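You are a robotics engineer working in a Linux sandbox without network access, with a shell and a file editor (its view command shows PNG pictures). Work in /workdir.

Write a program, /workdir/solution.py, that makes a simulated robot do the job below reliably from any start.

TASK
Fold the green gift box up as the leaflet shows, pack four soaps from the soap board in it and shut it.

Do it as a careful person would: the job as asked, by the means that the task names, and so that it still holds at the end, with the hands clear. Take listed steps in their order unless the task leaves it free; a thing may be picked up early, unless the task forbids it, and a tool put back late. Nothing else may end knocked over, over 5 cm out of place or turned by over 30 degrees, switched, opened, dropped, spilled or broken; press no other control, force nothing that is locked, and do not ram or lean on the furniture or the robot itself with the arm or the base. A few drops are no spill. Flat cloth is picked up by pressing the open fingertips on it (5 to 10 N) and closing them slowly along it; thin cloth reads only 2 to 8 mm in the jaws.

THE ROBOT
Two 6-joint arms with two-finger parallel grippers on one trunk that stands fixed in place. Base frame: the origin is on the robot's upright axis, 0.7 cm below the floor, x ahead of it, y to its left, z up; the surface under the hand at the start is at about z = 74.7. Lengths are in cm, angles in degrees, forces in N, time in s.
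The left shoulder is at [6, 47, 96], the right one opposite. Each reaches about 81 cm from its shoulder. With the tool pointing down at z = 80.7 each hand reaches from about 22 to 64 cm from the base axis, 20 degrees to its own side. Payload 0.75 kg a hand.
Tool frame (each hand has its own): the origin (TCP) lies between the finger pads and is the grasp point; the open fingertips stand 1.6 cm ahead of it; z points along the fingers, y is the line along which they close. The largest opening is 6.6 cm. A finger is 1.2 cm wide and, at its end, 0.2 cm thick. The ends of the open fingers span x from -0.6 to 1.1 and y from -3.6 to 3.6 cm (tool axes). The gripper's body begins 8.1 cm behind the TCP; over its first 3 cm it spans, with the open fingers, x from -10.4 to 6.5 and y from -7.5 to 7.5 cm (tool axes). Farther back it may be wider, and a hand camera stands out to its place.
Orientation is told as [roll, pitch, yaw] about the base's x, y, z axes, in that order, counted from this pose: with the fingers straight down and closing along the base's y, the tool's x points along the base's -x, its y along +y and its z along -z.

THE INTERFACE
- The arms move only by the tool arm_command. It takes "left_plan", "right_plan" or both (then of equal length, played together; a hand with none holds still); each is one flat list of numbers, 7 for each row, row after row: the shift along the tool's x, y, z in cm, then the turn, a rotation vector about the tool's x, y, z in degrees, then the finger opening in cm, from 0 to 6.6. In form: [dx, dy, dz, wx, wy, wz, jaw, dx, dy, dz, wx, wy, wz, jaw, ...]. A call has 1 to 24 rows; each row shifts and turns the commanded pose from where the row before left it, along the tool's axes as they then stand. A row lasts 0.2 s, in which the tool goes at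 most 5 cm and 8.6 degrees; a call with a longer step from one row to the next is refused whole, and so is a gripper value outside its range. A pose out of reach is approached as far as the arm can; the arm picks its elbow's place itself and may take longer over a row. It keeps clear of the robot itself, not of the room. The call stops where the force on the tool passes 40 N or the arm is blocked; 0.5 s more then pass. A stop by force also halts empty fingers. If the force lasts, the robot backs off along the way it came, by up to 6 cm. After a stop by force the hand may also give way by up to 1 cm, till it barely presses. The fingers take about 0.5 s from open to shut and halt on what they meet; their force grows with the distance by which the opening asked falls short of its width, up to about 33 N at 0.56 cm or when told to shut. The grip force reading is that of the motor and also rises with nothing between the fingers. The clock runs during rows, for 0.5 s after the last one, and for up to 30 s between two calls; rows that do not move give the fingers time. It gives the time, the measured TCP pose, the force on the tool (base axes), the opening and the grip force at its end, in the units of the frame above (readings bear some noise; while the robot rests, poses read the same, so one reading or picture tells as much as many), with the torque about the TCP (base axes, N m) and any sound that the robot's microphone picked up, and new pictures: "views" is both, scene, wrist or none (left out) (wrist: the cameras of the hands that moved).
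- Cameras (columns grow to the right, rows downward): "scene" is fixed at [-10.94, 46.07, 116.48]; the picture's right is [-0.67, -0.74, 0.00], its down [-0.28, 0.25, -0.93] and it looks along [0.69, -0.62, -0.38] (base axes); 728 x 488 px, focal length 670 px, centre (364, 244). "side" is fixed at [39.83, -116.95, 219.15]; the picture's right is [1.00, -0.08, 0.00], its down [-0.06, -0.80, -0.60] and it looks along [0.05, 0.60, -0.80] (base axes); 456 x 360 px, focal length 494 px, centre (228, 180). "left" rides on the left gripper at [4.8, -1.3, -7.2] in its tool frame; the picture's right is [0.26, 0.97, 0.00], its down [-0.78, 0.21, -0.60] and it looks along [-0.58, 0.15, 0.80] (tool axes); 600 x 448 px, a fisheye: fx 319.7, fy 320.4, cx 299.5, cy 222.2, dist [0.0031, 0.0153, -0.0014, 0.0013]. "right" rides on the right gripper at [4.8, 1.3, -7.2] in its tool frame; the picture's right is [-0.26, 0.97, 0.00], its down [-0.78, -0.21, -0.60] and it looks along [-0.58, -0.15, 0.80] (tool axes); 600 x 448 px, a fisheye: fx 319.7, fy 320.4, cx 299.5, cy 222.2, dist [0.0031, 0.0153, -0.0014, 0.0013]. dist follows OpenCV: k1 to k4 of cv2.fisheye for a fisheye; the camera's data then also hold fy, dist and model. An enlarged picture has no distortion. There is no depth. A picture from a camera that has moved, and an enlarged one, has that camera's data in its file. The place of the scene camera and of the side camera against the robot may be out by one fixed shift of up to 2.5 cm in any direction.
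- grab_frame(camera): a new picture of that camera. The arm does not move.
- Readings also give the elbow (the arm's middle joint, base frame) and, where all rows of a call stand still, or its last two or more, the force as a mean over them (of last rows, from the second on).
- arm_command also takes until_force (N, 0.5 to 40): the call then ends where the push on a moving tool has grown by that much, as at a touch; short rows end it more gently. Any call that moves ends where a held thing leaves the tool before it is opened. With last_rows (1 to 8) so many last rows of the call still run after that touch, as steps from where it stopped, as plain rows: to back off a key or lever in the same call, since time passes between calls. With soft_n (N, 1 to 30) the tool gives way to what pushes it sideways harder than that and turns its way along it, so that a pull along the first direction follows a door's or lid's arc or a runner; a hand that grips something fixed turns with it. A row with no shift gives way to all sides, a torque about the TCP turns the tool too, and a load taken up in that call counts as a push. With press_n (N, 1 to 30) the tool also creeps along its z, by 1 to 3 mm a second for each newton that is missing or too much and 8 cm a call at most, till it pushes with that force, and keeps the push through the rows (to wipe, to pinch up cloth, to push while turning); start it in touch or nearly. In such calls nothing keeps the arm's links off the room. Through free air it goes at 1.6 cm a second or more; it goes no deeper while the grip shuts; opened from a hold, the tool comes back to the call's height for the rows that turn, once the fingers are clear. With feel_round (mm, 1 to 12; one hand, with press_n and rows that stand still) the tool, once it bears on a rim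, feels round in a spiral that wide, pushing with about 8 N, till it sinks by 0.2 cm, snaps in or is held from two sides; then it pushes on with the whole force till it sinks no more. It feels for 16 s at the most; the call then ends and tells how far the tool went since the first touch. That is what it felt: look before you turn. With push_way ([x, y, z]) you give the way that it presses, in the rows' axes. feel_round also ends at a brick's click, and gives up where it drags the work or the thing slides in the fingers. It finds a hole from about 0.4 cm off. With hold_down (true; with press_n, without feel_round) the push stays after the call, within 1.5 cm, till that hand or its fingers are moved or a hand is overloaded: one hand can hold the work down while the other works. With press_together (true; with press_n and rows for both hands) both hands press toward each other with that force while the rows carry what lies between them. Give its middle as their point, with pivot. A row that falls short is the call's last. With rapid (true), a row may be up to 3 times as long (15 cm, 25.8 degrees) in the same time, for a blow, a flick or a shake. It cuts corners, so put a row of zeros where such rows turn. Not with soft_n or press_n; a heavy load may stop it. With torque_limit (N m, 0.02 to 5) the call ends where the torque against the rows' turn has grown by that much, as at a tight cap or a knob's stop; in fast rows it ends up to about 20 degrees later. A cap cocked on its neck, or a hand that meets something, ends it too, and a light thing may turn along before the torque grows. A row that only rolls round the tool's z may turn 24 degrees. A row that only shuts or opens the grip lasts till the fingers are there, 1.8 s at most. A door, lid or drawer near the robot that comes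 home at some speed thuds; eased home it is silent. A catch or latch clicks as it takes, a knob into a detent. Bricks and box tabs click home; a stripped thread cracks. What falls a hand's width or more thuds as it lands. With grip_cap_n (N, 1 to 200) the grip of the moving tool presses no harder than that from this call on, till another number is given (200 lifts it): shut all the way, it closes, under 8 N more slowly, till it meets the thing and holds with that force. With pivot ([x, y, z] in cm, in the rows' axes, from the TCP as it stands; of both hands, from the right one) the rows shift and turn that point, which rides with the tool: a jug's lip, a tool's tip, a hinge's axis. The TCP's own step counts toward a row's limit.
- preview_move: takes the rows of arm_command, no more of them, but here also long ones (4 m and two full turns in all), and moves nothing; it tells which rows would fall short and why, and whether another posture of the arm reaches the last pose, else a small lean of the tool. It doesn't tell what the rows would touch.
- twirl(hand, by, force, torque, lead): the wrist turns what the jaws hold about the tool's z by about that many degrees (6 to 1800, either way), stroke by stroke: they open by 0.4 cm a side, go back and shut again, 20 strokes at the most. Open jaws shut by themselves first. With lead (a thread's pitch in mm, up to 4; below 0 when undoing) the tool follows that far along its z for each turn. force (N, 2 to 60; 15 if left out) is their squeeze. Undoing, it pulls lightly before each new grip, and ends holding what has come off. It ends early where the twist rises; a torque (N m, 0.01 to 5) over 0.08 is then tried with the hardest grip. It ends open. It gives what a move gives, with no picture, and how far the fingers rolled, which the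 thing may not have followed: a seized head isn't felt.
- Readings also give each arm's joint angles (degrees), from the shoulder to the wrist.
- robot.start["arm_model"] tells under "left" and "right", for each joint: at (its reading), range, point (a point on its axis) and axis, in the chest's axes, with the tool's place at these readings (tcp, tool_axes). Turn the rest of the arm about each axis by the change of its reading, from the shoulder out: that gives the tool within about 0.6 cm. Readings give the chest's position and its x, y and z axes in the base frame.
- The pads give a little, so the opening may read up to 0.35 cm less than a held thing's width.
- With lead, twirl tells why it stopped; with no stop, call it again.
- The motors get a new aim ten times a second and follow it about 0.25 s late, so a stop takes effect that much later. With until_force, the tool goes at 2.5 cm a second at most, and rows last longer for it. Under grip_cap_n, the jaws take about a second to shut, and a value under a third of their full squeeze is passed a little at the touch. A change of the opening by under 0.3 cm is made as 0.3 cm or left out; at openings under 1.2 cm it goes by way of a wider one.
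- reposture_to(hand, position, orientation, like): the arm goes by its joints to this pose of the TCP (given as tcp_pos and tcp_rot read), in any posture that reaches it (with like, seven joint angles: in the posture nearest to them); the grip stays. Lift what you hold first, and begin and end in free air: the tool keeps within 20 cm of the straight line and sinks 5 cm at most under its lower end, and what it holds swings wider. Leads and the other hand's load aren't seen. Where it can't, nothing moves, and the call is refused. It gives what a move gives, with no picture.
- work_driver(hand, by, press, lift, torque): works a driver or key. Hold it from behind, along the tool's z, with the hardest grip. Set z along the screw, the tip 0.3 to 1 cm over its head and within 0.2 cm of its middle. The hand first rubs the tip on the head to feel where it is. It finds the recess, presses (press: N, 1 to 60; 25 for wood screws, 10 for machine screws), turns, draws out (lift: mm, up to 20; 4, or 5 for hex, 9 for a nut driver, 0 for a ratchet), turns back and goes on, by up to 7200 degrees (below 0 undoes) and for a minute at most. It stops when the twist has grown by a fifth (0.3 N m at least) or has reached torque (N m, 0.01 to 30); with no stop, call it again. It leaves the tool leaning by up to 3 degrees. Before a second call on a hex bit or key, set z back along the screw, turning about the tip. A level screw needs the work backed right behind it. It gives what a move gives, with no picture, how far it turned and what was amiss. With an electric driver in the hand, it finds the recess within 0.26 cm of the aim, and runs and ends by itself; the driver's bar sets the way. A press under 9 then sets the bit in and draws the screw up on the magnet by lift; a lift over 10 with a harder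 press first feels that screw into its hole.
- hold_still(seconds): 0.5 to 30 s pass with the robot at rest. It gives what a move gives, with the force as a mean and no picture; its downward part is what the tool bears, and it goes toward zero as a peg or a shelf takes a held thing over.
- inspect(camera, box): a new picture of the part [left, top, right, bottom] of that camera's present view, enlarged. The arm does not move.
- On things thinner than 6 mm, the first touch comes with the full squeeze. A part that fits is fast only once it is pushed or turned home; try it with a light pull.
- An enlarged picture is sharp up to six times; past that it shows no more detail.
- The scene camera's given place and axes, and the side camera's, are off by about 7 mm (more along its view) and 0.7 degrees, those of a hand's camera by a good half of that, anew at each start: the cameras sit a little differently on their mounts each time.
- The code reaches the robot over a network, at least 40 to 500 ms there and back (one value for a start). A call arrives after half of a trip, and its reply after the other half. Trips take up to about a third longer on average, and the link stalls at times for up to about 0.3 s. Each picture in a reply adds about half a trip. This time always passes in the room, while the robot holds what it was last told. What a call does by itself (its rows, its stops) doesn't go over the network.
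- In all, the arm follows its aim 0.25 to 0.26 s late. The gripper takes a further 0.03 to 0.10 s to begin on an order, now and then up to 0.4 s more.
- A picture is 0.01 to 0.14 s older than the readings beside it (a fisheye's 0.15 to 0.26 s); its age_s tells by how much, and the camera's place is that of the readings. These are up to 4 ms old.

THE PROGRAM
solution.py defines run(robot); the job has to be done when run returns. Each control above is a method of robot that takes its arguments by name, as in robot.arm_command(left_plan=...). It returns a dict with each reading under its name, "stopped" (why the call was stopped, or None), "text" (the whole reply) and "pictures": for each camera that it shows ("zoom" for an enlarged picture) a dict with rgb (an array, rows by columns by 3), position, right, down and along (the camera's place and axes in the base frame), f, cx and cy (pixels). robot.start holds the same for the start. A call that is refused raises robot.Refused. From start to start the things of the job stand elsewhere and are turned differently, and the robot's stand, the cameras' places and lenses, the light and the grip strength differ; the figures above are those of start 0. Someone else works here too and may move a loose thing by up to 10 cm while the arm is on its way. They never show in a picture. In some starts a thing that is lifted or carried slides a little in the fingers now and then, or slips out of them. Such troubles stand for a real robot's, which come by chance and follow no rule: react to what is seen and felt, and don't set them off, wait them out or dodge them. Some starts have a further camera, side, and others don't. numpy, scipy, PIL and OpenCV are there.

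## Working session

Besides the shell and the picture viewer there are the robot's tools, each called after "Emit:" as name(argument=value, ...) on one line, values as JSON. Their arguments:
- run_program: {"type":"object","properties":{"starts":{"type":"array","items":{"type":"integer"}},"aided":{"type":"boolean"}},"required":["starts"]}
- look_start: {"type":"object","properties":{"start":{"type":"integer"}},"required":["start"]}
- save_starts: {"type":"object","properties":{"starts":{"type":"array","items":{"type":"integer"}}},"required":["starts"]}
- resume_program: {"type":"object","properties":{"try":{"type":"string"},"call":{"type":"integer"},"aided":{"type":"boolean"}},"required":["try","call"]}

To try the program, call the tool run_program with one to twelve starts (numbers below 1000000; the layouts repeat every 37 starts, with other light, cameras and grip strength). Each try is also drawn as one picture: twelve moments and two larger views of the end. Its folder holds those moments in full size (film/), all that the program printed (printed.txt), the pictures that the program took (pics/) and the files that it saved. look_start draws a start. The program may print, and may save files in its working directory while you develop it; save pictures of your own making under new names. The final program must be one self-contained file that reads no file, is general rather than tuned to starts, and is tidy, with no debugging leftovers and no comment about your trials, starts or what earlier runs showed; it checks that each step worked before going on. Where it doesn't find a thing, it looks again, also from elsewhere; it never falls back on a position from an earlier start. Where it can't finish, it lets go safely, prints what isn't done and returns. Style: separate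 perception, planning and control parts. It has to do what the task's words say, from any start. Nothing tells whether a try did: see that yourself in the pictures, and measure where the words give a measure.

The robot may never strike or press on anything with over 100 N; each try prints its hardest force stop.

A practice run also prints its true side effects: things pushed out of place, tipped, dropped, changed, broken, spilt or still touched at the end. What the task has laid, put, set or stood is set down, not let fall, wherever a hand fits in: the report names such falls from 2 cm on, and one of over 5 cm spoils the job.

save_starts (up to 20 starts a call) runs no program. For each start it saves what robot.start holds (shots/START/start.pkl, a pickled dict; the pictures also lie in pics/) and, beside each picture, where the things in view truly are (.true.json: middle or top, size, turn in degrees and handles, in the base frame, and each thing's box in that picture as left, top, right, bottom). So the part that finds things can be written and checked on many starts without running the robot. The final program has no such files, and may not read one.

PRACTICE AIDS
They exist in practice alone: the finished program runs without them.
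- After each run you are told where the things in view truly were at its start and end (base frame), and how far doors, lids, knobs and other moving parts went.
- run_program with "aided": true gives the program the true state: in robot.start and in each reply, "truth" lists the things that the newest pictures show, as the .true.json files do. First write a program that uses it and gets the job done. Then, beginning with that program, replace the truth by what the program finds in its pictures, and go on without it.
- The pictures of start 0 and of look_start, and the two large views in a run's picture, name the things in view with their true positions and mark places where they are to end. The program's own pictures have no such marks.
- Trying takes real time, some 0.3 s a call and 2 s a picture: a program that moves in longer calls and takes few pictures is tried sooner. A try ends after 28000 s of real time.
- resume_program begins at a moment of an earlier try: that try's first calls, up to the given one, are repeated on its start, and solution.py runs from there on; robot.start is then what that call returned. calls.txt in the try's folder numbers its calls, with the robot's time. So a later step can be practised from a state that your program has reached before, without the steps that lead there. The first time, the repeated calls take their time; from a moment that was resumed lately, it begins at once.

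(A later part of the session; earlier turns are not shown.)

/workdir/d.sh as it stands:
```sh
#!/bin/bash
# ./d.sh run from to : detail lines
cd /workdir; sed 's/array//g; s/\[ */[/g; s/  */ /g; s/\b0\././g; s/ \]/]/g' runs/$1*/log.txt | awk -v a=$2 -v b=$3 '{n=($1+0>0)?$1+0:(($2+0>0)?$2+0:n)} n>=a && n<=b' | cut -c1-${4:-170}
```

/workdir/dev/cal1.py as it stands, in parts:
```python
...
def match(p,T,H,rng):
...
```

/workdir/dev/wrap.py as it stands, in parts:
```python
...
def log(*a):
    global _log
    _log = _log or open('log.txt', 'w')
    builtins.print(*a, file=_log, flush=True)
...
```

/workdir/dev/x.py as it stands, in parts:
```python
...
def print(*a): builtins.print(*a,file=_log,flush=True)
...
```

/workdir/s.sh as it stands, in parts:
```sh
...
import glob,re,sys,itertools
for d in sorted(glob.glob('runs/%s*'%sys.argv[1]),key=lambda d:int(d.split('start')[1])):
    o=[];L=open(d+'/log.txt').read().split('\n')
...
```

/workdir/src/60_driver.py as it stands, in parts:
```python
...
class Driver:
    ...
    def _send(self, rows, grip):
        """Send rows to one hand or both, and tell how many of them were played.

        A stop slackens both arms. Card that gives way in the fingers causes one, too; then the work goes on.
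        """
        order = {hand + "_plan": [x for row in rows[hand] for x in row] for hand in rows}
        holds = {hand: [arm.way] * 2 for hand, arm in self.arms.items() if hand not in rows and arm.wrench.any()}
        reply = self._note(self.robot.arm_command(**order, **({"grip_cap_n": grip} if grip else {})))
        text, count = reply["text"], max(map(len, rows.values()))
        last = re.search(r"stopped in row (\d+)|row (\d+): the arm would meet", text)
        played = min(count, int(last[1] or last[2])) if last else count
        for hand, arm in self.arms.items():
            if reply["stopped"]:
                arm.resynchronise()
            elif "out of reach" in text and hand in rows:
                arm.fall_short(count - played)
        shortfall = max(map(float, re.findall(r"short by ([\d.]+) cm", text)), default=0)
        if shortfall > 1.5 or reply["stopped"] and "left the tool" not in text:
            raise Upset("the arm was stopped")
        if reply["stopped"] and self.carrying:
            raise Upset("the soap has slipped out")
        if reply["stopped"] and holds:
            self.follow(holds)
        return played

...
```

```bash
cd /workdir && cat > a.sh <<'E'
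#!/bin/bash
# ./a.sh run : crease readings after each lift stroke (seen/true)
cd /workdir; python3 - $1 <<'P'
import glob,re,sys
for d in sorted(glob.glob('runs/%s*'%sys.argv[1]),key=lambda d:int(d.split('start')[1])):
    o='';cur=last=None;k=0
    for l in open(d+'/log.txt'):
        if l.startswith('BEGIN'):
            cur=None
            if ' lift ' in l:
                c=eval(l[l.index('{'):]);n=c['name'];cur=n[:2] if isinstance(n,str) else n[0][0]+'+-'[n[1]<0];k=0;tag=f"{cur}{l.split()[2][0].upper()}{c['lean'] or ''}"
                if tag!=last: o+=' '+tag+':';last=tag
        elif l.startswith('LOOK') and cur:
            k+=1;m=re.search(' '+re.escape(cur)+r'=(-?\d+)(?:\((-?\d+)\))?',l)
            if k==2 and m: o+=m[1]+(f'/{m[2]}' if m[2] and abs(int(m[1])-int(m[2]))>5 else '')+','
    print(d.split('start')[1],o)
P
E
chmod +x a.sh; ./a.sh 075; ./d.sh 075_start6 455 477 150 | grep -v '^LOOK' | sed 's/stopped in row/stop/; s/the force on the tool passed its limit//'
```

```text
0  s+R-12:16,27,36,71,83, s-R:13,28,35,72, s-R-12:82, inR:14,21,30, flR:22,39,59, w+R12:20, w+R25:36, w+R-25:69, w+R-12:94, w-R:21,36,70,105/98,
1  s+R12:6,21,33, s+R:41,76,88, s-R:18,29,35,72, s-R-12:88, inR:15,22,28, flR:21,39,59, w+R-12:21,37,72, w+R:108/96, w-R:17,32, w-R-12:77,100,
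2 
3 
4  s+R:16,29,38,76,88, s-R:12,26,34, s-R-12:47,74, s-R:102/90, inR:13,22,29, flR:21,38,60, w+R-12:12,29,64,96, w-R:17,34,75,97,
5  s+R:15,28,35,72,86, s-R:0,0,2,4,20,32,41,73,87, inR:14,24,29, flR:19,36,59, w+R12:21,36,71,94, w-R:20,37,78,96,
6  s+R-12:8,23,29,31, s+R25:35, s+R-12:70, s+R12:85, s-R:15,30,41,92/76, inR:13,22,25,
7  s+R:9,23,33,48,73,80, s-R-12: s-R:19,30,38,70,83, inR-12:13, inR:21,29, flR:1,17,32,54, w+R-12:12,30,71,96, w-R:21,40,71,103,
 457 r at [6.5 7.6 6.3] e [. .2 .1] F [1 2 3] gap 5.28 /5.3 .1 s-=82 in=98 to=9 fr=74
 458 r at [6.5 7.5 4.9] e [. .6 1.1] F [-1 3 21] gap 4.17 /3.6 13.6 s-=91 s+=90 in=112 to=10 fr=77 e-+=93 e++=89 B=[37.9 -23.9 -6.8]
 459 l at [-7.3 11.8 9.2] e [. .2 -1.1] F [6 -8 -4] gap 4.87 /4.9 .1 in=113 fr=78 e++=90 B=[37.9 -23.9 -6.9]
BEGIN 459 left press_ridge {'u': -6, 'flip': 1, 'lean': 50, 'force': 22}
 460 l at [-5.9 9.4 12.4] e [.1 -. -.1] F [-6 6 2] gap .0 /.0 21.9 in=114 to=9 fr=79
 464 l at [-6. 6.4 7.3] e [. . -.1] F [-6 9 2] gap .0 /.0 22.2 in=117 to=8 fr=81 e-+=92
 465 l at [-6.1 6.5 5.8] e [-.1 .2 -.1] F [7 -7 20] gap .0 /.0 22.2 s-=88 s+=88 in=127 to=12 fr=88 e-+=90 B=[37.6 -24. -7.7]
 466 l at [-6. 6.6 5.8] e [-. .3 -.1] F [13 -14 22] gap .0 /.0 21.6 ba=-1 e-+=89 e++=89 B=[37.6 -24. -7.9]
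 467 r at [6.4 7.9 2.8] e [-.3 -.1 .6] F [-7 -4 20] gap 1.85 /1.1 23.0 s-=89 s+=89 in=133 to=26 fr=90 ba=-2 e-+=90 e++=90 B=[37.9 -23.7 -6.6] tilt=3
 468 l at [-6. 6.7 5.7] e [-. .4 -.2] F [13 -17 25] gap .0 /.0 21.4 in=130 to=32 B=[37.9 -23.6 -6.6] tilt=4
 469 r at [6.4 8.1 2.8] e [-.3 .1 .6] F [-6 -3 19] gap 1.65 /.7 18.5 in=129 to=34
 471 r at [6.3 8.4 2.7] e [-.4 .4 .5] F [1 4 16] gap 1.57 /1.5 3.8 s+=88 in=118 to=50 ba=-3 B=[37.9 -23.3 -6.3] tilt=3
 472 l at [-6.1 6.8 5.5] e [-.1 .5 -.3] F [12 -15 29] gap .0 /.0 21.7 in=117 B=[37.9 -23.3 -6.5]
 473 r at [6.3 8.6 2.7] e [-.4 .7 .5] F [1 6 15] gap 1.05 /.7 16.2 s-=88 in=121 to=55 B=[37.8 -23.3 -6.6] tilt=4
 475 r at [6.1 8.6 2.6] e [-.6 .6 .4] F [-5 3 12] gap 1.5 /1.5 .0 in=107 to=66 fr=89 B=[37.7 -23.2 -7.3] tilt=3
476 !! ['stop 2 (left hand):  at 43 N (the readings are from after the stop); the commanded pose is no
 476 l at [-6.2 6.8 5.8] e [. . .] F [-3 3 1] gap .0 /.0 .1 in=109 to=60 fr=90 ba=0 B=[37.7 -22.8 -7.7] tilt=0
RECOVER 476 <run_path>.Upset: the arm was stopped
 477 l at [-6.4 7.1 6.2] e [-.2 .3 -1.6] F [6 -8 -5] gap 1.36 /1.5 .1 in=117 to=54 B=[37.5 -22.6 -9.5]
```

```bash
cd /workdir; cat > f.sh <<'E'
#!/bin/bash
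# ./f.sh run : course of the front lock (top/inner after each call)
cd /workdir; python3 - $1 <<'P'
import glob,re,sys
for d in sorted(glob.glob('runs/%s*'%sys.argv[1]),key=lambda d:int(d.split('start')[1])):
    o='';on=False;s={'to':0,'in':0,'tilt':0};last=None
    for l in open(d+'/log.txt'):
        if l.startswith('  '): s.update({k:int(v) for k,v in re.findall(r' (to|in|tilt)=(-?\d+)',l)})
        if l.startswith('STEP'): step=int(l.split()[1]);on=False
        if l.startswith('BEGIN') and step==8:
            on='press_ridge' in l
            if on: o+='\n  @'+l.split()[1]
        if l.startswith('RECOVER'): on=False
        if step==8 and '!!' in l: o+=' '+('click'*l.count('click') or 'STOP'+''.join(re.findall(r'\((.).*? hand',l)[:1]))
        if on and l.startswith('  '):
            t=f"{s['to']}/{s['in']}"+(f"t{s['tilt']}" if s['tilt'] else '');F=re.search(r'F \[(.*?)\]',l)[1].split()[2]
            if t!=last: o+=f" {l.split()[1]}{F}:{t}";last=t
    print(d.split('start')[1],o)
P
E
chmod +x f.sh; ./f.sh 075; ./f.sh 073
```

```text
0 
  @563 l2:8/128 l18:8/128t1 l24:8/128 r14:42/127t7 l27:45/126t7 r9:55/122t8 STOP r1:71/102t9 r0:70/110t9 clickclick r0:81/98t10 l-4:81/98
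1 
  @478 l2:8/133 l22:8/132 r13:43/127t4 l25:46/126t4 r9:55/122t5 r6:68/106t6 STOPl l1:59/114
  @551 l-4:14/108 l3:15/108 l20:16/107 STOPr r5:25/98
  @606 l-4:15/106 l3:16/106 STOPr r5:24/98
  @663 l-3:10/114 l2:12/115 l19:45/100 l23:52/94 STOPr l23:63/114t2 l25:67/111t3 r0:70/110t3 r0:70/109t2 l32:70/109t3 r0:71/109t3 clickclick r1:83/97t3 l-3:83/96
2 
3 
4  STOPr STOPl
  @572 l-4:14/125 r14:45/124t4 l31:47/122t4 r14:54/122t4 r12:58/113t2 l31:59/111t2 r10:63/116t3 r12:68/107t1 STOPl l3:70/105t1 STOPr
  @667 l-2:15/108 l3:15/111 l16:51/94t1 l24:54/93t3 STOPr l24:74/106t9 l24:79/101t9 clickclick l28:80/100t9 r1:85/95t9 l-3:85/94
5 
  @503 l2:6/114 STOPr STOPl STOPr
  @607 l-4:8/133 l19:8/132 l23:8/132t1 r13:45/127t8 l29:52/124t9 r8:58/121t9 r6:68/107t9 l30:70/105t9 r14:71/110t9 clickclick r6:82/97t9 l-4:82/97
12 
  @457 l-3:20/118 l3:19/119 l18:19/119t1 l24:19/120t2 r16:41/124t5 l28:47/122t5 r14:53/122t6 r16:60/112t5 l32:62/111t5 r13:66/114t6 clickclick r2:85/94t7 l-3:86/93Traceback (most recent call last):
  File "<stdin>", line 13, in <module>
TypeError: 'NoneType' object is not subscriptable
```

```bash
cd /workdir && sed -i 's/| cut -c1-${4:-170}/| sed "s\/stopped in row\/stop\/; s\/the force on the tool passed its limit\/\/; s\/(the readings are.*\/\/; s\/; the commanded pose.*\/\/" | cut -c1-${4:-170}/' d.sh; ./d.sh 075_start1 557 559 130 | grep -v '^LOOK'; echo; ./d.sh 075_start4 509 523 130 | grep -v '^LOOK'; echo;  ./d.sh 075_start5 508 512 130 | grep -v '^LOOK'; echo; ./d.sh 075_start5 553 561 130 | grep -v '^LOOK'; echo;  ./d.sh 075_start0 202 205 130;  ./d.sh 075_start4 766 775 130 | grep -v '^LOOK'
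```

```text
 557 l at [5.9 6.7 5.5] e [-.1 .4 -.4] F [13 -9 18] gap .0 /.0 .1 fr=78
 558 l at [5.9 6.8 5.5] e [-.1 .4 -.4] F [14 -8 20] gap .0 /.0 .1 in=107 to=16 ba=-1
559 !! ['stop 9 (right hand):  at 40 N 
 559 r at [-6.4 7.7 5.3] e [. . .] F [-1 7 5] gap 4.66 /1.1 .2 in=98 to=25 fr=76 ba=0 B=[38. -8.7 -8.9]
RECOVER 559 <run_path>.Upset: the arm was stopped

 509 r at [1.8 -4.3 .1] e [-.2 -.3 -.1] F [6 3 21] gap .0 /.0 25.8 
BEGIN 509 left roll_front {'u': -6.5, 'flip': 1, 'ease': 0}
 510 l at [-6.5 21.1 7.9] e [-. -.1 -.1] F [-5 5 2] gap .0 /.0 .2 B=[36.4 -22.3 -6.3]
 514 l at [-6.4 20.1 .9] e [.1 -.1 -.1] F [-5 5 3] gap .0 /.0 .0 B=[36.4 -22.3 -6.2]
 515 l at [-6.5 7.2 6.7] e [. -.2 .4] F [-5 10 5] gap 4.65 /4.6 .7 s-=69 s+=86 in=45 to=9 fr=90 e-+=96 e++=90 B=[36.3 -22.4 -6.2]
 516 l at [-6.5 6.4 5.4] e [-. -.6 2.5] F [-2 3 23] gap 4.65 /4.1 10.1 s-=72 in=65 to=11 fr=91 e-+=104 e++=107 B=[36.3 -22.4 -6.1]
 517 r at [1.9 -4.7 11.] e [. .1 -.2] F [0 0 -4] gap .0 /.0 26.0 s-=74 in=70 e-+=105 e++=103
BEGIN 517 right squeeze_front {'u': 6.5, 'flip': 1, 'lean': 24}
 518 r at [6.6 7.4 11.7] e [.1 . -.] F [-9 -8 -1] gap 5.28 /5.3 .2 s-=76 in=77 to=10 fr=90 e-+=106 e++=90
 522 r at [6.5 7.4 6.4] e [-. .1 .2] F [0 -1 5] gap 5.3 /5.3 1.2 s-=78 in=84 to=9 B=[36.3 -22.4 -6.2]
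523 !! ['stop 9 (right hand):  at 43 N 
 523 r at [6.6 6.9 6.] e [. . .] F [-2 -2 4] gap 3.6 /3.6 .9 s-=81 s+=85 in=87 fr=92 e-+=110 e++=117 e+-=86 B=[36.6 -22.2 -4.5]
RECOVER 523 <run_path>.Upset: the arm was stopped

 509 l at [6. 6.4 7.2] e [-. . -.2] F [-7 9 3] gap .0 /.0 25.6 e-+=90 e++=90
 510 l at [5.9 6.5 5.4] e [-.1 .2 -.5] F [3 -5 16] gap .0 /.0 25.5 e++=89
 511 l at [5.9 6.5 5.3] e [-.1 .2 -.5] F [14 -21 21] gap .0 /.0 25.8 fr=74 e-+=89
512 !! ['stop 6 (right hand):  at 40 N 
 512 r at [-6.1 8.1 5.6] e [. . .] F [1 1 4] gap 4.04 /1.1 5.4 B=[40.5 -17.7 6.6]
RECOVER 512 <run_path>.Upset: the arm was stopped

BEGIN 555 right pin {'point': (-2, -4, 0), 'force': 22, 'lean': 5, 'heading': -100, 'spin': 180}
 556 r at [-2. -4.1 9.1] e [. -.1 -.1] F [-8 -2 1] gap 1.33 /.0 .1 
 560 r at [-1.9 -4. 1.7] e [.1 -. -.1] F [3 1 2] gap .0 /.0 15.8 
561 !! ['stop 2 (right hand):  at 40 N 
 561 r at [-2.2 -4.2 .2] e [. . .] F [2 0 2] gap .0 /.0 .1 to=1
RECOVER 561 <run_path>.Upset: the arm was stopped

 202 r at [-12.5 . -.] e [-.1 . .] F [7 2 14] gap 6.59 /6.6 .6 B=[48.4 -24.7 15.6]
 203 r at [-12.5 -. .] e [-.4 -. .] F [1 2 18] gap 5.7 /5.2 13.1 B=[48.2 -24.7 15.9]
 204 r at [-11.6 -. 1.8] e [-.5 -. -.4] F [-11 -1 18] gap 4.58 /4.8 .1 s-=13 B=[48.3 -24.7 16.]
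205 !! ['stop 1 (right hand):  at 43 N 
 205 r at [-11.8 -. 2.3] e [. . .] F [1 0 -2] gap 5.57 /6.2 .2 B=[48.3 -24.7 15.6]
RECOVER 205 <run_path>.Upset: the arm was stopped
PREPARE 766
BEGIN 766 right lift {'name': ('wing', 1), 'top': 176, 'flip': -1, 'lean': -12, 'along': 0}
 767 r at [11.3 -22.8 8.2] e [.1 .1 .] F [-5 -2 1] gap 6.55 /6.6 .0 
 771 r at [11. -22.9 1.7] e [.3 . .6] F [1 0 1] gap 6.55 /6.6 .0 
 772 r at [10.7 -22.9 .2] e [-.1 . .] F [3 1 14] gap 6.55 /6.6 .1 
 773 r at [10.2 -22.9 .1] e [-.1 . -.] F [3 0 20] gap 5.65 /5.0 6.0 
 774 r at [8.8 -22.8 1.8] e [-.1 .1 .1] F [5 1 13] gap 3.7 /3.2 5.4 w+=95
775 !! ['stop 8 (right hand):  at 46 N 
 775 r at [8.6 -22.8 2.3] e [. . .] F [-2 -1 1] gap .8 /.8 7.3 w+=119 B=[37.2 -23.2 -12.]
RECOVER 775 <run_path>.Upset: the arm was stopped
```

```bash
cd /workdir && cat > f.sh <<'E'
#!/bin/bash
# ./f.sh run [attempts]: course of the front lock
cd /workdir; python3 - $1 ${2:-9} <<'P'
import glob,re,sys,collections
for d in sorted(glob.glob('runs/%s*'%sys.argv[1]),key=lambda d:int(d.split('start')[1])):
    o='';on=0;s=collections.defaultdict(int);last=None;n=0;step=8;ex0=''
    for l in open(d+'/log.txt'):
        det=re.match(r'  \d+ [lr] at',l)
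        if det: s.update({k:int(v) for k,v in re.findall(r' ([a-z+-]+)=(-?\d+)',l)})
        if l.startswith('STEP'): step=int(l.split()[1]);on=0
        if l.startswith('BEGIN') and step==8:
            if 'roll_' in l: n+=1;on=1;o+=f"\n @{l.split()[1]} u{'-' if '-6.5' in l else '+'} s{s['s+']},{s['s-']} e{s['e++']},{s['e-+']}"*(n<=int(sys.argv[2]))
            elif ' pin ' in l: on=0
            elif n<=int(sys.argv[2]): o+=' |'
        if n>int(sys.argv[2]): break
        if l.startswith(('RECOVER','PREPARE')): on=0
        if step==8 and '!!' in l: o+=' '+('click'*l.count('click') or ('left' if 'held' in l else 'STOP')+''.join(re.findall(r'\((.).*? hand',l)[:1]))
        if on and det:
            t=f"{s['fr']}/{s['to']}/{s['in']}"+(f"t{s['tilt']}" if s['tilt']>1 else '');F=re.search(r'F \[(.*?)\]',l)[1].split()[2]
            ex=''.join(f"{k}{s[k]}" for k in ('s+','s-','e++','e-+') if abs(s[k]-90)>7)
            if t!=last and s['fr']>5: o+=f" {l.split()[1]}{F}:{t}{ex if ex!=ex0 else ''}";last=t;ex0=ex
    if o: print(d.split('start')[1],o)
P
E
./f.sh 075 1; ./f.sh 073
```

```text
0  |
 @548 u+ s85,82 e83,84 l5:81/10/56s-81 l14:74/10/104 r-5:74/10/106 | r-2:75/10/109 r3:76/10/111 r30:77/6/115 l-4:79/6/116 | l2:88/8/128 r14:90/42/127t7 l27:90/45/126t7 r9:90/55/122t8 STOP r1:89/71/102t9 r0:90/70/110t9 clickclick r0:90/81/98t10 l-4:90/81/98
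1  |
 @463 u+ s85,87 e87,86 l4:84/9/52 l14:78/11/112 r-4:79/11/112 | r1:80/10/114 r22:82/3/123 l-3:88/8/133 | l22:88/8/132 r13:90/43/127t4 l25:90/46/126t4 r9:90/55/122t5 r6:90/68/106t6 STOPl l1:90/59/114 |
4 
 @509 u- s87,72 e87,55 l5:90/9/45s-69 l23:91/11/65s-72e++107e-+104 r-4:91/11/70s-74e++103e-+105 | r-1:90/10/77s-76e-+106 r5:90/9/84s-78e-+106 STOPr r4:92/9/87s-81e++117e-+110 leftl
5  |
 @487 u+ s87,88 e84,85 l5:77/10/59 l17:68/9/110 r-5:69/9/110 | r4:69/8/110 r37:70/6/113 l-4:71/6/113 | l2:72/6/114 l2:73/6/114 l21:74/6/114 STOPr STOPl | STOPr
6 
 @444 u- s85,77 e88,84 l6:76/14/56s-76 l20:76/7/93s-78 r-4:75/7/94s-79 | r-1:75/8/96s-81 r3:74/9/98s-82 r21:77/10/112 l-4:78/10/113 | l2:79/9/114 l2:81/8/117 l20:88/12/127 r20:90/26/133t3 l25:90/32/130t4 r19:90/34/129t4 r16:90/50/118t3 l29:90/50/117t3 r15:90/55/121t4 r12:89/66/107t3 STOPl l1:90/60/109
7  |
 @502 u- s81,84 e83,84 l9:72/10/56s+80 l17:75/16/87 r-4:75/16/89s+81 | r-1:75/16/92 r2:75/16/93 r2:88/16/125 l-4:87/15/124 | l19:88/15/127 l23:88/15/126t3 r8:90/47/126t9 l29:90/55/123t11 r6:90/59/121t11 r5:90/71/104t10 r4:90/71/109t8 r10:90/80/100t8 clickclick l1:90/82/97
12 
 @442 u- s84,77 e84,84 l4:89/13/41s-77 l17:90/11/89s-79 r-4:90/13/97s-80 | r0:90/17/110 r2:90/18/115 r4:90/20/118 | l3:90/19/119 l24:90/19/120t2 r16:90/41/124t5 l28:90/47/122t5 r14:90/53/122t6 r16:90/60/112t5 l32:90/62/111t5 r13:90/66/114t6 clickclick r2:90/85/94t7 l-3:90/86/93
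```

```bash
cd /workdir && ls && wc -l src/* && cat b.sh j.sh s.sh f.sh h.sh d.sh a.sh dev/ed.py
```

```text
__pycache__
a.sh
b.sh
d.sh
dev
f.sh
geo0.py
h.sh
j.sh
l.sh
m.sh
mk.sh
mont.py
old
pics
r.sh
rect0.py
runs
s.sh
shots
solution.py
src
start0
summ.py
top0.py
z.sh
   185 src/10_geometry.py
   129 src/20_box.py
   325 src/30_vision.py
    84 src/35_table.py
   102 src/37_soaps.py
   132 src/40_room.py
   248 src/45_strokes.py
   239 src/47_planner.py
    92 src/48_plans.py
   104 src/50_arm.py
   109 src/60_driver.py
   189 src/65_cell.py
   235 src/70_job.py
  2173 total
#!/bin/bash
# ./b.sh dev/t_x.py : dev build;  ./b.sh : final build
cd /workdir; if [ $# -gt 0 ]; then cat src/*.py dev/wrap.py "$@" > solution.py; else cat src/*.py > solution.py; fi; python3 -m py_compile solution.py && python3 -c "import solution"
#!/bin/bash
# ./j.sh LAST [run call]
cd /workdir; if [ -n "$2" ]; then R="('$2',$3)"; else R=None; fi; echo "LAST,RESUME,KEEP=$1,$R,1" > /tmp/cfg.py; ./b.sh dev/t_job.py /tmp/cfg.py $4
#!/bin/bash
# ./s.sh run : one compact line of events a start
cd /workdir; python3 - $1 <<'P'
import glob,re,sys,itertools
for d in sorted(glob.glob('runs/%s*'%sys.argv[1]),key=lambda d:int(d.split('start')[1])):
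    o=[];L=open(d+'/log.txt').read().split('\n')
    for i,l in enumerate(L):
        w=l.split()
        if l.startswith('STEP'): o.append(f'|{w[1]}@{w[2]}')
        elif l.startswith('RECOVER'): o.append(f'R{w[1]}:'+''.join(x[0] for x in l.split(': ')[-1].split()[1:]))
        elif l.startswith('SLIDE'): o.append('~')
        elif l.startswith('FAILED'): o.append(f'FAILED{w[1]} '+[x for x in L[i:] if re.match(r'[\w<>.]+(Error|Up|Upset|Refused)',x)][0].split('.')[-1][:70])
        elif l.startswith('END'): o.append('END'+w[1]+' '+' '.join(L[i-1].split(']')[-1].split()[:-1]))
        elif '!!' in l and 'thud' in l: o.append('thud'+w[0])
    print(d.split('start')[1]+':',' '.join(o).replace(' ~','~').replace(' |','|'))
P
#!/bin/bash
# ./f.sh run [attempts]: course of the front lock
cd /workdir; python3 - $1 ${2:-9} <<'P'
import glob,re,sys,collections
for d in sorted(glob.glob('runs/%s*'%sys.argv[1]),key=lambda d:int(d.split('start')[1])):
    o='';on=0;s=collections.defaultdict(int);last=None;n=0;step=8;ex0=''
    for l in open(d+'/log.txt'):
        det=re.match(r'  \d+ [lr] at',l)
        if det: s.update({k:int(v) for k,v in re.findall(r' ([a-z+-]+)=(-?\d+)',l)})
        if l.startswith('STEP'): step=int(l.split()[1]);on=0
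        if l.startswith('BEGIN') and step==8:
            if 'roll_' in l: n+=1;on=1;o+=f"\n @{l.split()[1]} u{'-' if '-6.5' in l else '+'} s{s['s+']},{s['s-']} e{s['e++']},{s['e-+']}"*(n<=int(sys.argv[2]))
            elif ' pin ' in l: on=0
            elif n<=int(sys.argv[2]): o+=' |'
        if n>int(sys.argv[2]): break
        if l.startswith(('RECOVER','PREPARE')): on=0
        if step==8 and '!!' in l: o+=' '+('click'*l.count('click') or ('left' if 'held' in l else 'STOP')+''.join(re.findall(r'\((.).*? hand',l)[:1]))
        if on and det:
            t=f"{s['fr']}/{s['to']}/{s['in']}"+(f"t{s['tilt']}" if s['tilt']>1 else '');F=re.search(r'F \[(.*?)\]',l)[1].split()[2]
            ex=''.join(f"{k}{s[k]}" for k in ('s+','s-','e++','e-+') if abs(s[k]-90)>7)
            if t!=last and s['fr']>5: o+=f" {l.split()[1]}{F}:{t}{ex if ex!=ex0 else ''}";last=t;ex0=ex
    if o: print(d.split('start')[1],o)
P
#!/bin/bash
# ./h.sh run from to [width] [lines]: high-level lines only
cd /workdir; ./d.sh $1 $2 $3 400 | grep -v '^ [0-9]' | grep -v PREPARE | sed "s/'//g; s/[a-z]*: //g; s/, /,/g; s/ [0-9]*s$//" | awk '!(/^LOOK [0-9]/ && !/=/)' | cut -c1-${4:-110} | head -${5:-50}
#!/bin/bash
# ./d.sh run from to : detail lines
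cd /workdir; sed 's/array//g; s/\[ */[/g; s/  */ /g; s/\b0\././g; s/ \]/]/g' runs/$1*/log.txt | awk -v a=$2 -v b=$3 '{n=($1+0>0)?$1+0:(($2+0>0)?$2+0:n)} n>=a && n<=b' | sed "s/stopped in row/stop/; s/the force on the tool passed its limit//; s/(the readings are.*//; s/; the commanded pose.*//" | cut -c1-${4:-170}
#!/bin/bash
# ./a.sh run : crease readings after each lift stroke (seen/true)
cd /workdir; python3 - $1 <<'P'
import glob,re,sys
for d in sorted(glob.glob('runs/%s*'%sys.argv[1]),key=lambda d:int(d.split('start')[1])):
    o='';cur=last=None;k=0
    for l in open(d+'/log.txt'):
        if l.startswith('BEGIN'):
            cur=None
            if ' lift ' in l:
                c=eval(l[l.index('{'):]);n=c['name'];cur=n[:2] if isinstance(n,str) else n[0][0]+'+-'[n[1]<0];k=0;tag=f"{cur}{l.split()[2][0].upper()}{c['lean'] or ''}"
                if tag!=last: o+=' '+tag+':';last=tag
        elif l.startswith('LOOK') and cur:
            k+=1;m=re.search(' '+re.escape(cur)+r'=(-?\d+)(?:\((-?\d+)\))?',l)
            if k==2 and m: o+=m[1]+(f'/{m[2]}' if m[2] and abs(int(m[1])-int(m[2]))>5 else '')+','
    print(d.split('start')[1],o)
P
import glob
def sub(f,*pairs):
    f=(glob.glob('/workdir/src/%s*'%f) or ['/workdir/'+f])[0];s=open(f).read()
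    for a,b in zip(pairs[::2],pairs[1::2]):
        if isinstance(a,tuple):
            i=s.index(a[0]);j=s.index(a[1],i+1) if a[1] else len(s);s=s[:i]+b+s[j:]
        else:
            assert s.count(a)==1,(f,a,s.count(a));s=s.replace(a,b)
    open(f,'w').write(s)
```

```bash
cd /workdir && cat src/70_job.py
```

```text
# ======================================================================================
# The job
# ======================================================================================

class Job:
    """The steps of the leaflet, each repeated until the cameras show that it has worked."""

    def __init__(self, robot):
        self.cell = Cell(robot)
        self.driver = self.cell.driver
        self.slots, self.loose, self.served = [], [], set()

    @property
    def folds(self):
        return self.cell.box.folds

    def steps(self):
        """What there is to do, in its order: a description, a method and its arguments."""
        return [("find the blank", self.survey),
                *[("raise the sides", self.bend, ("side", s), 172, 78, 70) for s in (1, -1)],
                *[("fold the ears in", self.fold_ear, ("ear", s, t)) for t in (1, -1) for s in (1, -1)],
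                ("crease the inner wall", self.bend, "inner", 72, 24, 18),
                ("roll the front wall over and lock it", self.lock_front),
                ("crease the lid's flap", self.bend, "flap", 114, 48, 35),
                *[("fold the lid's wings", self.bend, ("wing", s), 176, 89, 84) for s in (1, -1)],
                ("raise the back wall", self.fold_back),
                ("pack the soaps", self.pack),
                ("shut the lid", self.shut_lid)]

    def achieve(self, done, plans, act, attempts, passable=None):
        """Plan and act until a condition holds."""
        for _ in range(attempts):
            try:
                if done():
                    return
                act(*self.cell.prepare(plans(self.cell.box)))
            except Moved:
                self.cell.let_go()
            except Upset:
                self.cell.recover()
        if not (passable or done)():
            raise GiveUp("it did not work")

    def survey(self):
        for _ in range(3):
            with suppress(Upset):
                return self.cell.survey()
        raise GiveUp("it is not to be seen")

    def hold(self, move, force):
        """Pin the card down; gives the phases that let it go."""
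        phases = self.cell.begin(move)
        self.driver.play(move.hand, phases[:2])
        self.driver.bear_down(move.hand, force)
        return phases[2:]

    def bend(self, name, top, wanted, least):
        def act(move):
            phases, angle = self.cell.begin(move), self.folds[name]
            self.cell.expect(name, angle + 18 if angle < 28 else wanted + 4, max(0, angle - 12), min(112, 35 + 2.5 * angle))
            self.cell.finish(move.hand, phases)
            self.cell.look(move.hand)

        self.achieve(lambda: self.folds[name] >= wanted, lambda box: bend_plans(box, name, top), act, 9,
                     lambda: self.folds[name] >= least)

    def fold_ear(self, name):
        def act(holder, swing):
            release = self.hold(holder, 10)
            phases = self.cell.begin(swing)
            self.cell.expect(name, 86, 0, 110)
            self.cell.finish(swing.hand, phases)
            self.cell.finish(holder.hand, release)
            self.cell.look(*HANDS)

        self.achieve(lambda: self.folds[name] >= 82, lambda box: ear_plans(box, name), act, 4, lambda: self.folds[name] >= 72)

    def roll_over(self, holder, roll, squeeze, press):
        """Roll the front wall over, and close its two layers with a push on its ridge; gives the phases that let go."""
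        cell, driver = self.cell, self.driver
        release = self.hold(holder, 20)
        rolling = cell.begin(roll)
        driver.play(roll.hand, rolling[:3])
        cell.box = cell.box.folded(ROLLED)
        cell.finish(holder.hand, release)
        squeezing = cell.begin(squeeze)
        driver.play(squeeze.hand, squeezing[:2])
        cell.finish(roll.hand, rolling[3:])
        release = self.hold(press, 22)
        driver.play(squeeze.hand, squeezing[2:3])
        cell.box = cell.box.folded(LOCKED)
        return release, squeezing[3:]

    def lock_front(self):
        def act(holder, roll, squeeze, press):
            clicks = self.driver.clicks
            try:
                release, loosen = self.roll_over(holder, roll, squeeze, press)
                for force in (26, 30, 32, 32):
                    self.driver.bear_down(press.hand, force)
                    self.driver.set_jaw(squeeze.hand, 0.7)
                    self.driver.wait(4)
                    self.driver.set_jaw(squeeze.hand, 1.5)
                    if self.driver.clicks >= clicks + 2:
                        break
                self.cell.finish(press.hand, release)
                self.cell.finish(squeeze.hand, loosen)
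            finally:
                for crease, angle in SPRUNG.items():
                    if self.driver.clicks < clicks + 2:
                        self.cell.expect(crease, angle, 0, 96)
            self.cell.look(*HANDS)

        self.achieve(lambda: self.folds["front"] > 83 and self.folds["top"] + self.folds["inner"] > 160, front_plans, act, 4)
        self.cell.box, self.cell.fast = self.cell.box.folded(LOCKED), tuple(LOCKED)

    def fold_back(self):
        def start(holder, raising):
            release = self.hold(holder, 18)
            phases = self.cell.begin(raising)
            self.cell.expect("back", 14, 0, 45)
            self.cell.finish(raising.hand, phases)
            self.cell.finish(holder.hand, release)
            self.cell.look(*HANDS)

        def push(holder, pushing):
            release = self.hold(holder, 18)
            phases = self.cell.begin(pushing)
            self.cell.expect("back", 45, 9, 75)
            self.cell.expect("lid", 2, -6, 24)
            self.cell.finish(pushing.hand, phases)
            self.cell.finish(holder.hand, release)
            self.cell.look(*HANDS)

        self.achieve(lambda: self.folds["back"] > 8, raise_plans, start, 4)
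        self.achieve(lambda: self.folds["back"] > 34, back_plans, push, 3)

    def pick_up(self, soap, hand, choice):
        """Take a soap; gives the frame at which it lay."""
        cell, phases = self.cell, grasp(soap, **choice)
        cell.park(other_hand(hand))
        cell.travel(hand, moved(soap.frame, phases[0].ways[0]))
        frame = cell.see_soap(hand, soap).frame
        if np.dot(separation(frame, soap.frame), [1, 0.1]) > 3:
            raise Upset("a soap has been moved")
        cell.engaged.append(hand)
        self.driver.play(hand, placed_phases(frame, phases))
        return frame

    def put_down(self, soap, hand, choice):
        _, _, (held,), (above,) = (phase.ways for phase in placed_phases(soap.frame, grasp(soap, **choice)))
        self.cell.travel(hand, above)
        self.driver.move(hand, [raised(held, 2.5), held, held, held], 1)
        self.driver.carrying = False
        loose = held._replace(jaw=self.cell.arms[hand].gap + 0.9)
        self.cell.finish(hand, [Phase([loose]), Phase([raised(loose, CARRY)], 1, touching=False)])

    def carry(self, soap, carry):
        """Take a soap to a place, or back if something is amiss; gives it as it then lies."""
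        cell, (hand, place, choice), box = self.cell, carry, self.cell.box.frame
        arm, goal = cell.arms[hand], self.pick_up(soap, hand, choice)
        try:
            if abs(arm.gap - soap.size[1]) > 0.6:
                raise Upset("the soap is not held as it should be")
            self.driver.carrying = True
            cell.travel(hand, moved(place, grasp(soap, **choice)[-1].ways[-1]))
            cell.look(hand)
            if np.dot(separation(box, cell.box.frame), [1, 0.25]) > 2.5:
                raise Moved
            goal = cell.box.frame @ inverse(box) @ place if hand == "right" else place
        finally:
            if arm.gap > 1:
                self.put_down(soap.placed(goal), hand, choice)
        return cell.see_soap(hand, soap.placed(goal))

    def pack(self):
        def done():
            self.slots, self.loose = sort_soaps(self.cell.look_for_soaps(), self.cell.box, self.served)
            return not self.slots

        def act(*_):
            for k, (soap, slot) in enumerate(zip(self.loose, self.slots)):
                vacated = [s.frame for s in self.loose[:k] if separation(s.frame, self.cell.box.frame)[0] > 15]
                for carry in self.cell.planner.carries(soap, slot, self.cell.box, self.loose[k + 1:], vacated):
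                    soap = self.carry(soap, carry)
                self.served.add(slot)

        self.achieve(done, packing_plans, act, 8)

    def shut_lid(self):
        def act(holder, push, cup, tuck, press):
            cell, driver = self.cell, self.driver
            release = self.hold(holder, 15)
            if self.folds["lid"] < 16:
                phases = cell.begin(push)
                cell.expect("back", 45, 20, 90)
                cell.expect("lid", 24, 0, 60)
                cell.finish(push.hand, phases)
                cell.look(push.hand)
            try:
                cupping = cell.begin(cup)
                driver.play(cup.hand, cupping[:2])
                cell.box = cell.box.folded(HALF_SHUT)
                cell.expect("lid", 61, 40, 76)
                cell.finish(holder.hand, release)
                tucking = cell.begin(tuck)
                driver.play(tuck.hand, tucking[:2])
                driver.follow({tuck.hand: tucking[2].ways, cup.hand: cupping[2].ways}, 0.4)
                cell.finish(tuck.hand, tucking[3:])
                driver.play(cup.hand, cupping[3:4])
                cell.box = cell.box.folded(SHUT)
                release = self.hold(press, -20)
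                driver.wait(8)
                cell.finish(cup.hand, cupping[4:])
                cell.finish(press.hand, release)
            finally:
                cell.expect("back", 88, 30, 93)
                cell.expect("lid", 88, 9, 93)
            cell.let_go()
            cell.look_around()

        self.achieve(lambda: min(self.folds["back"], self.folds["lid"]) > 84, lid_plans, act, 4)


def run(robot):
    job = Job(robot)
    steps = job.steps()
    try:
        while steps:
            steps[0][1](*steps[0][2:])
            steps.pop(0)
    except (GiveUp, Upset, robot.Refused) as reason:
        print(f"Could not {steps[0][0]}: {reason}. Not done: {', '.join(dict.fromkeys(step[0] for step in steps))}.")
    if job.cell.planner:
        job.cell.let_go()
```

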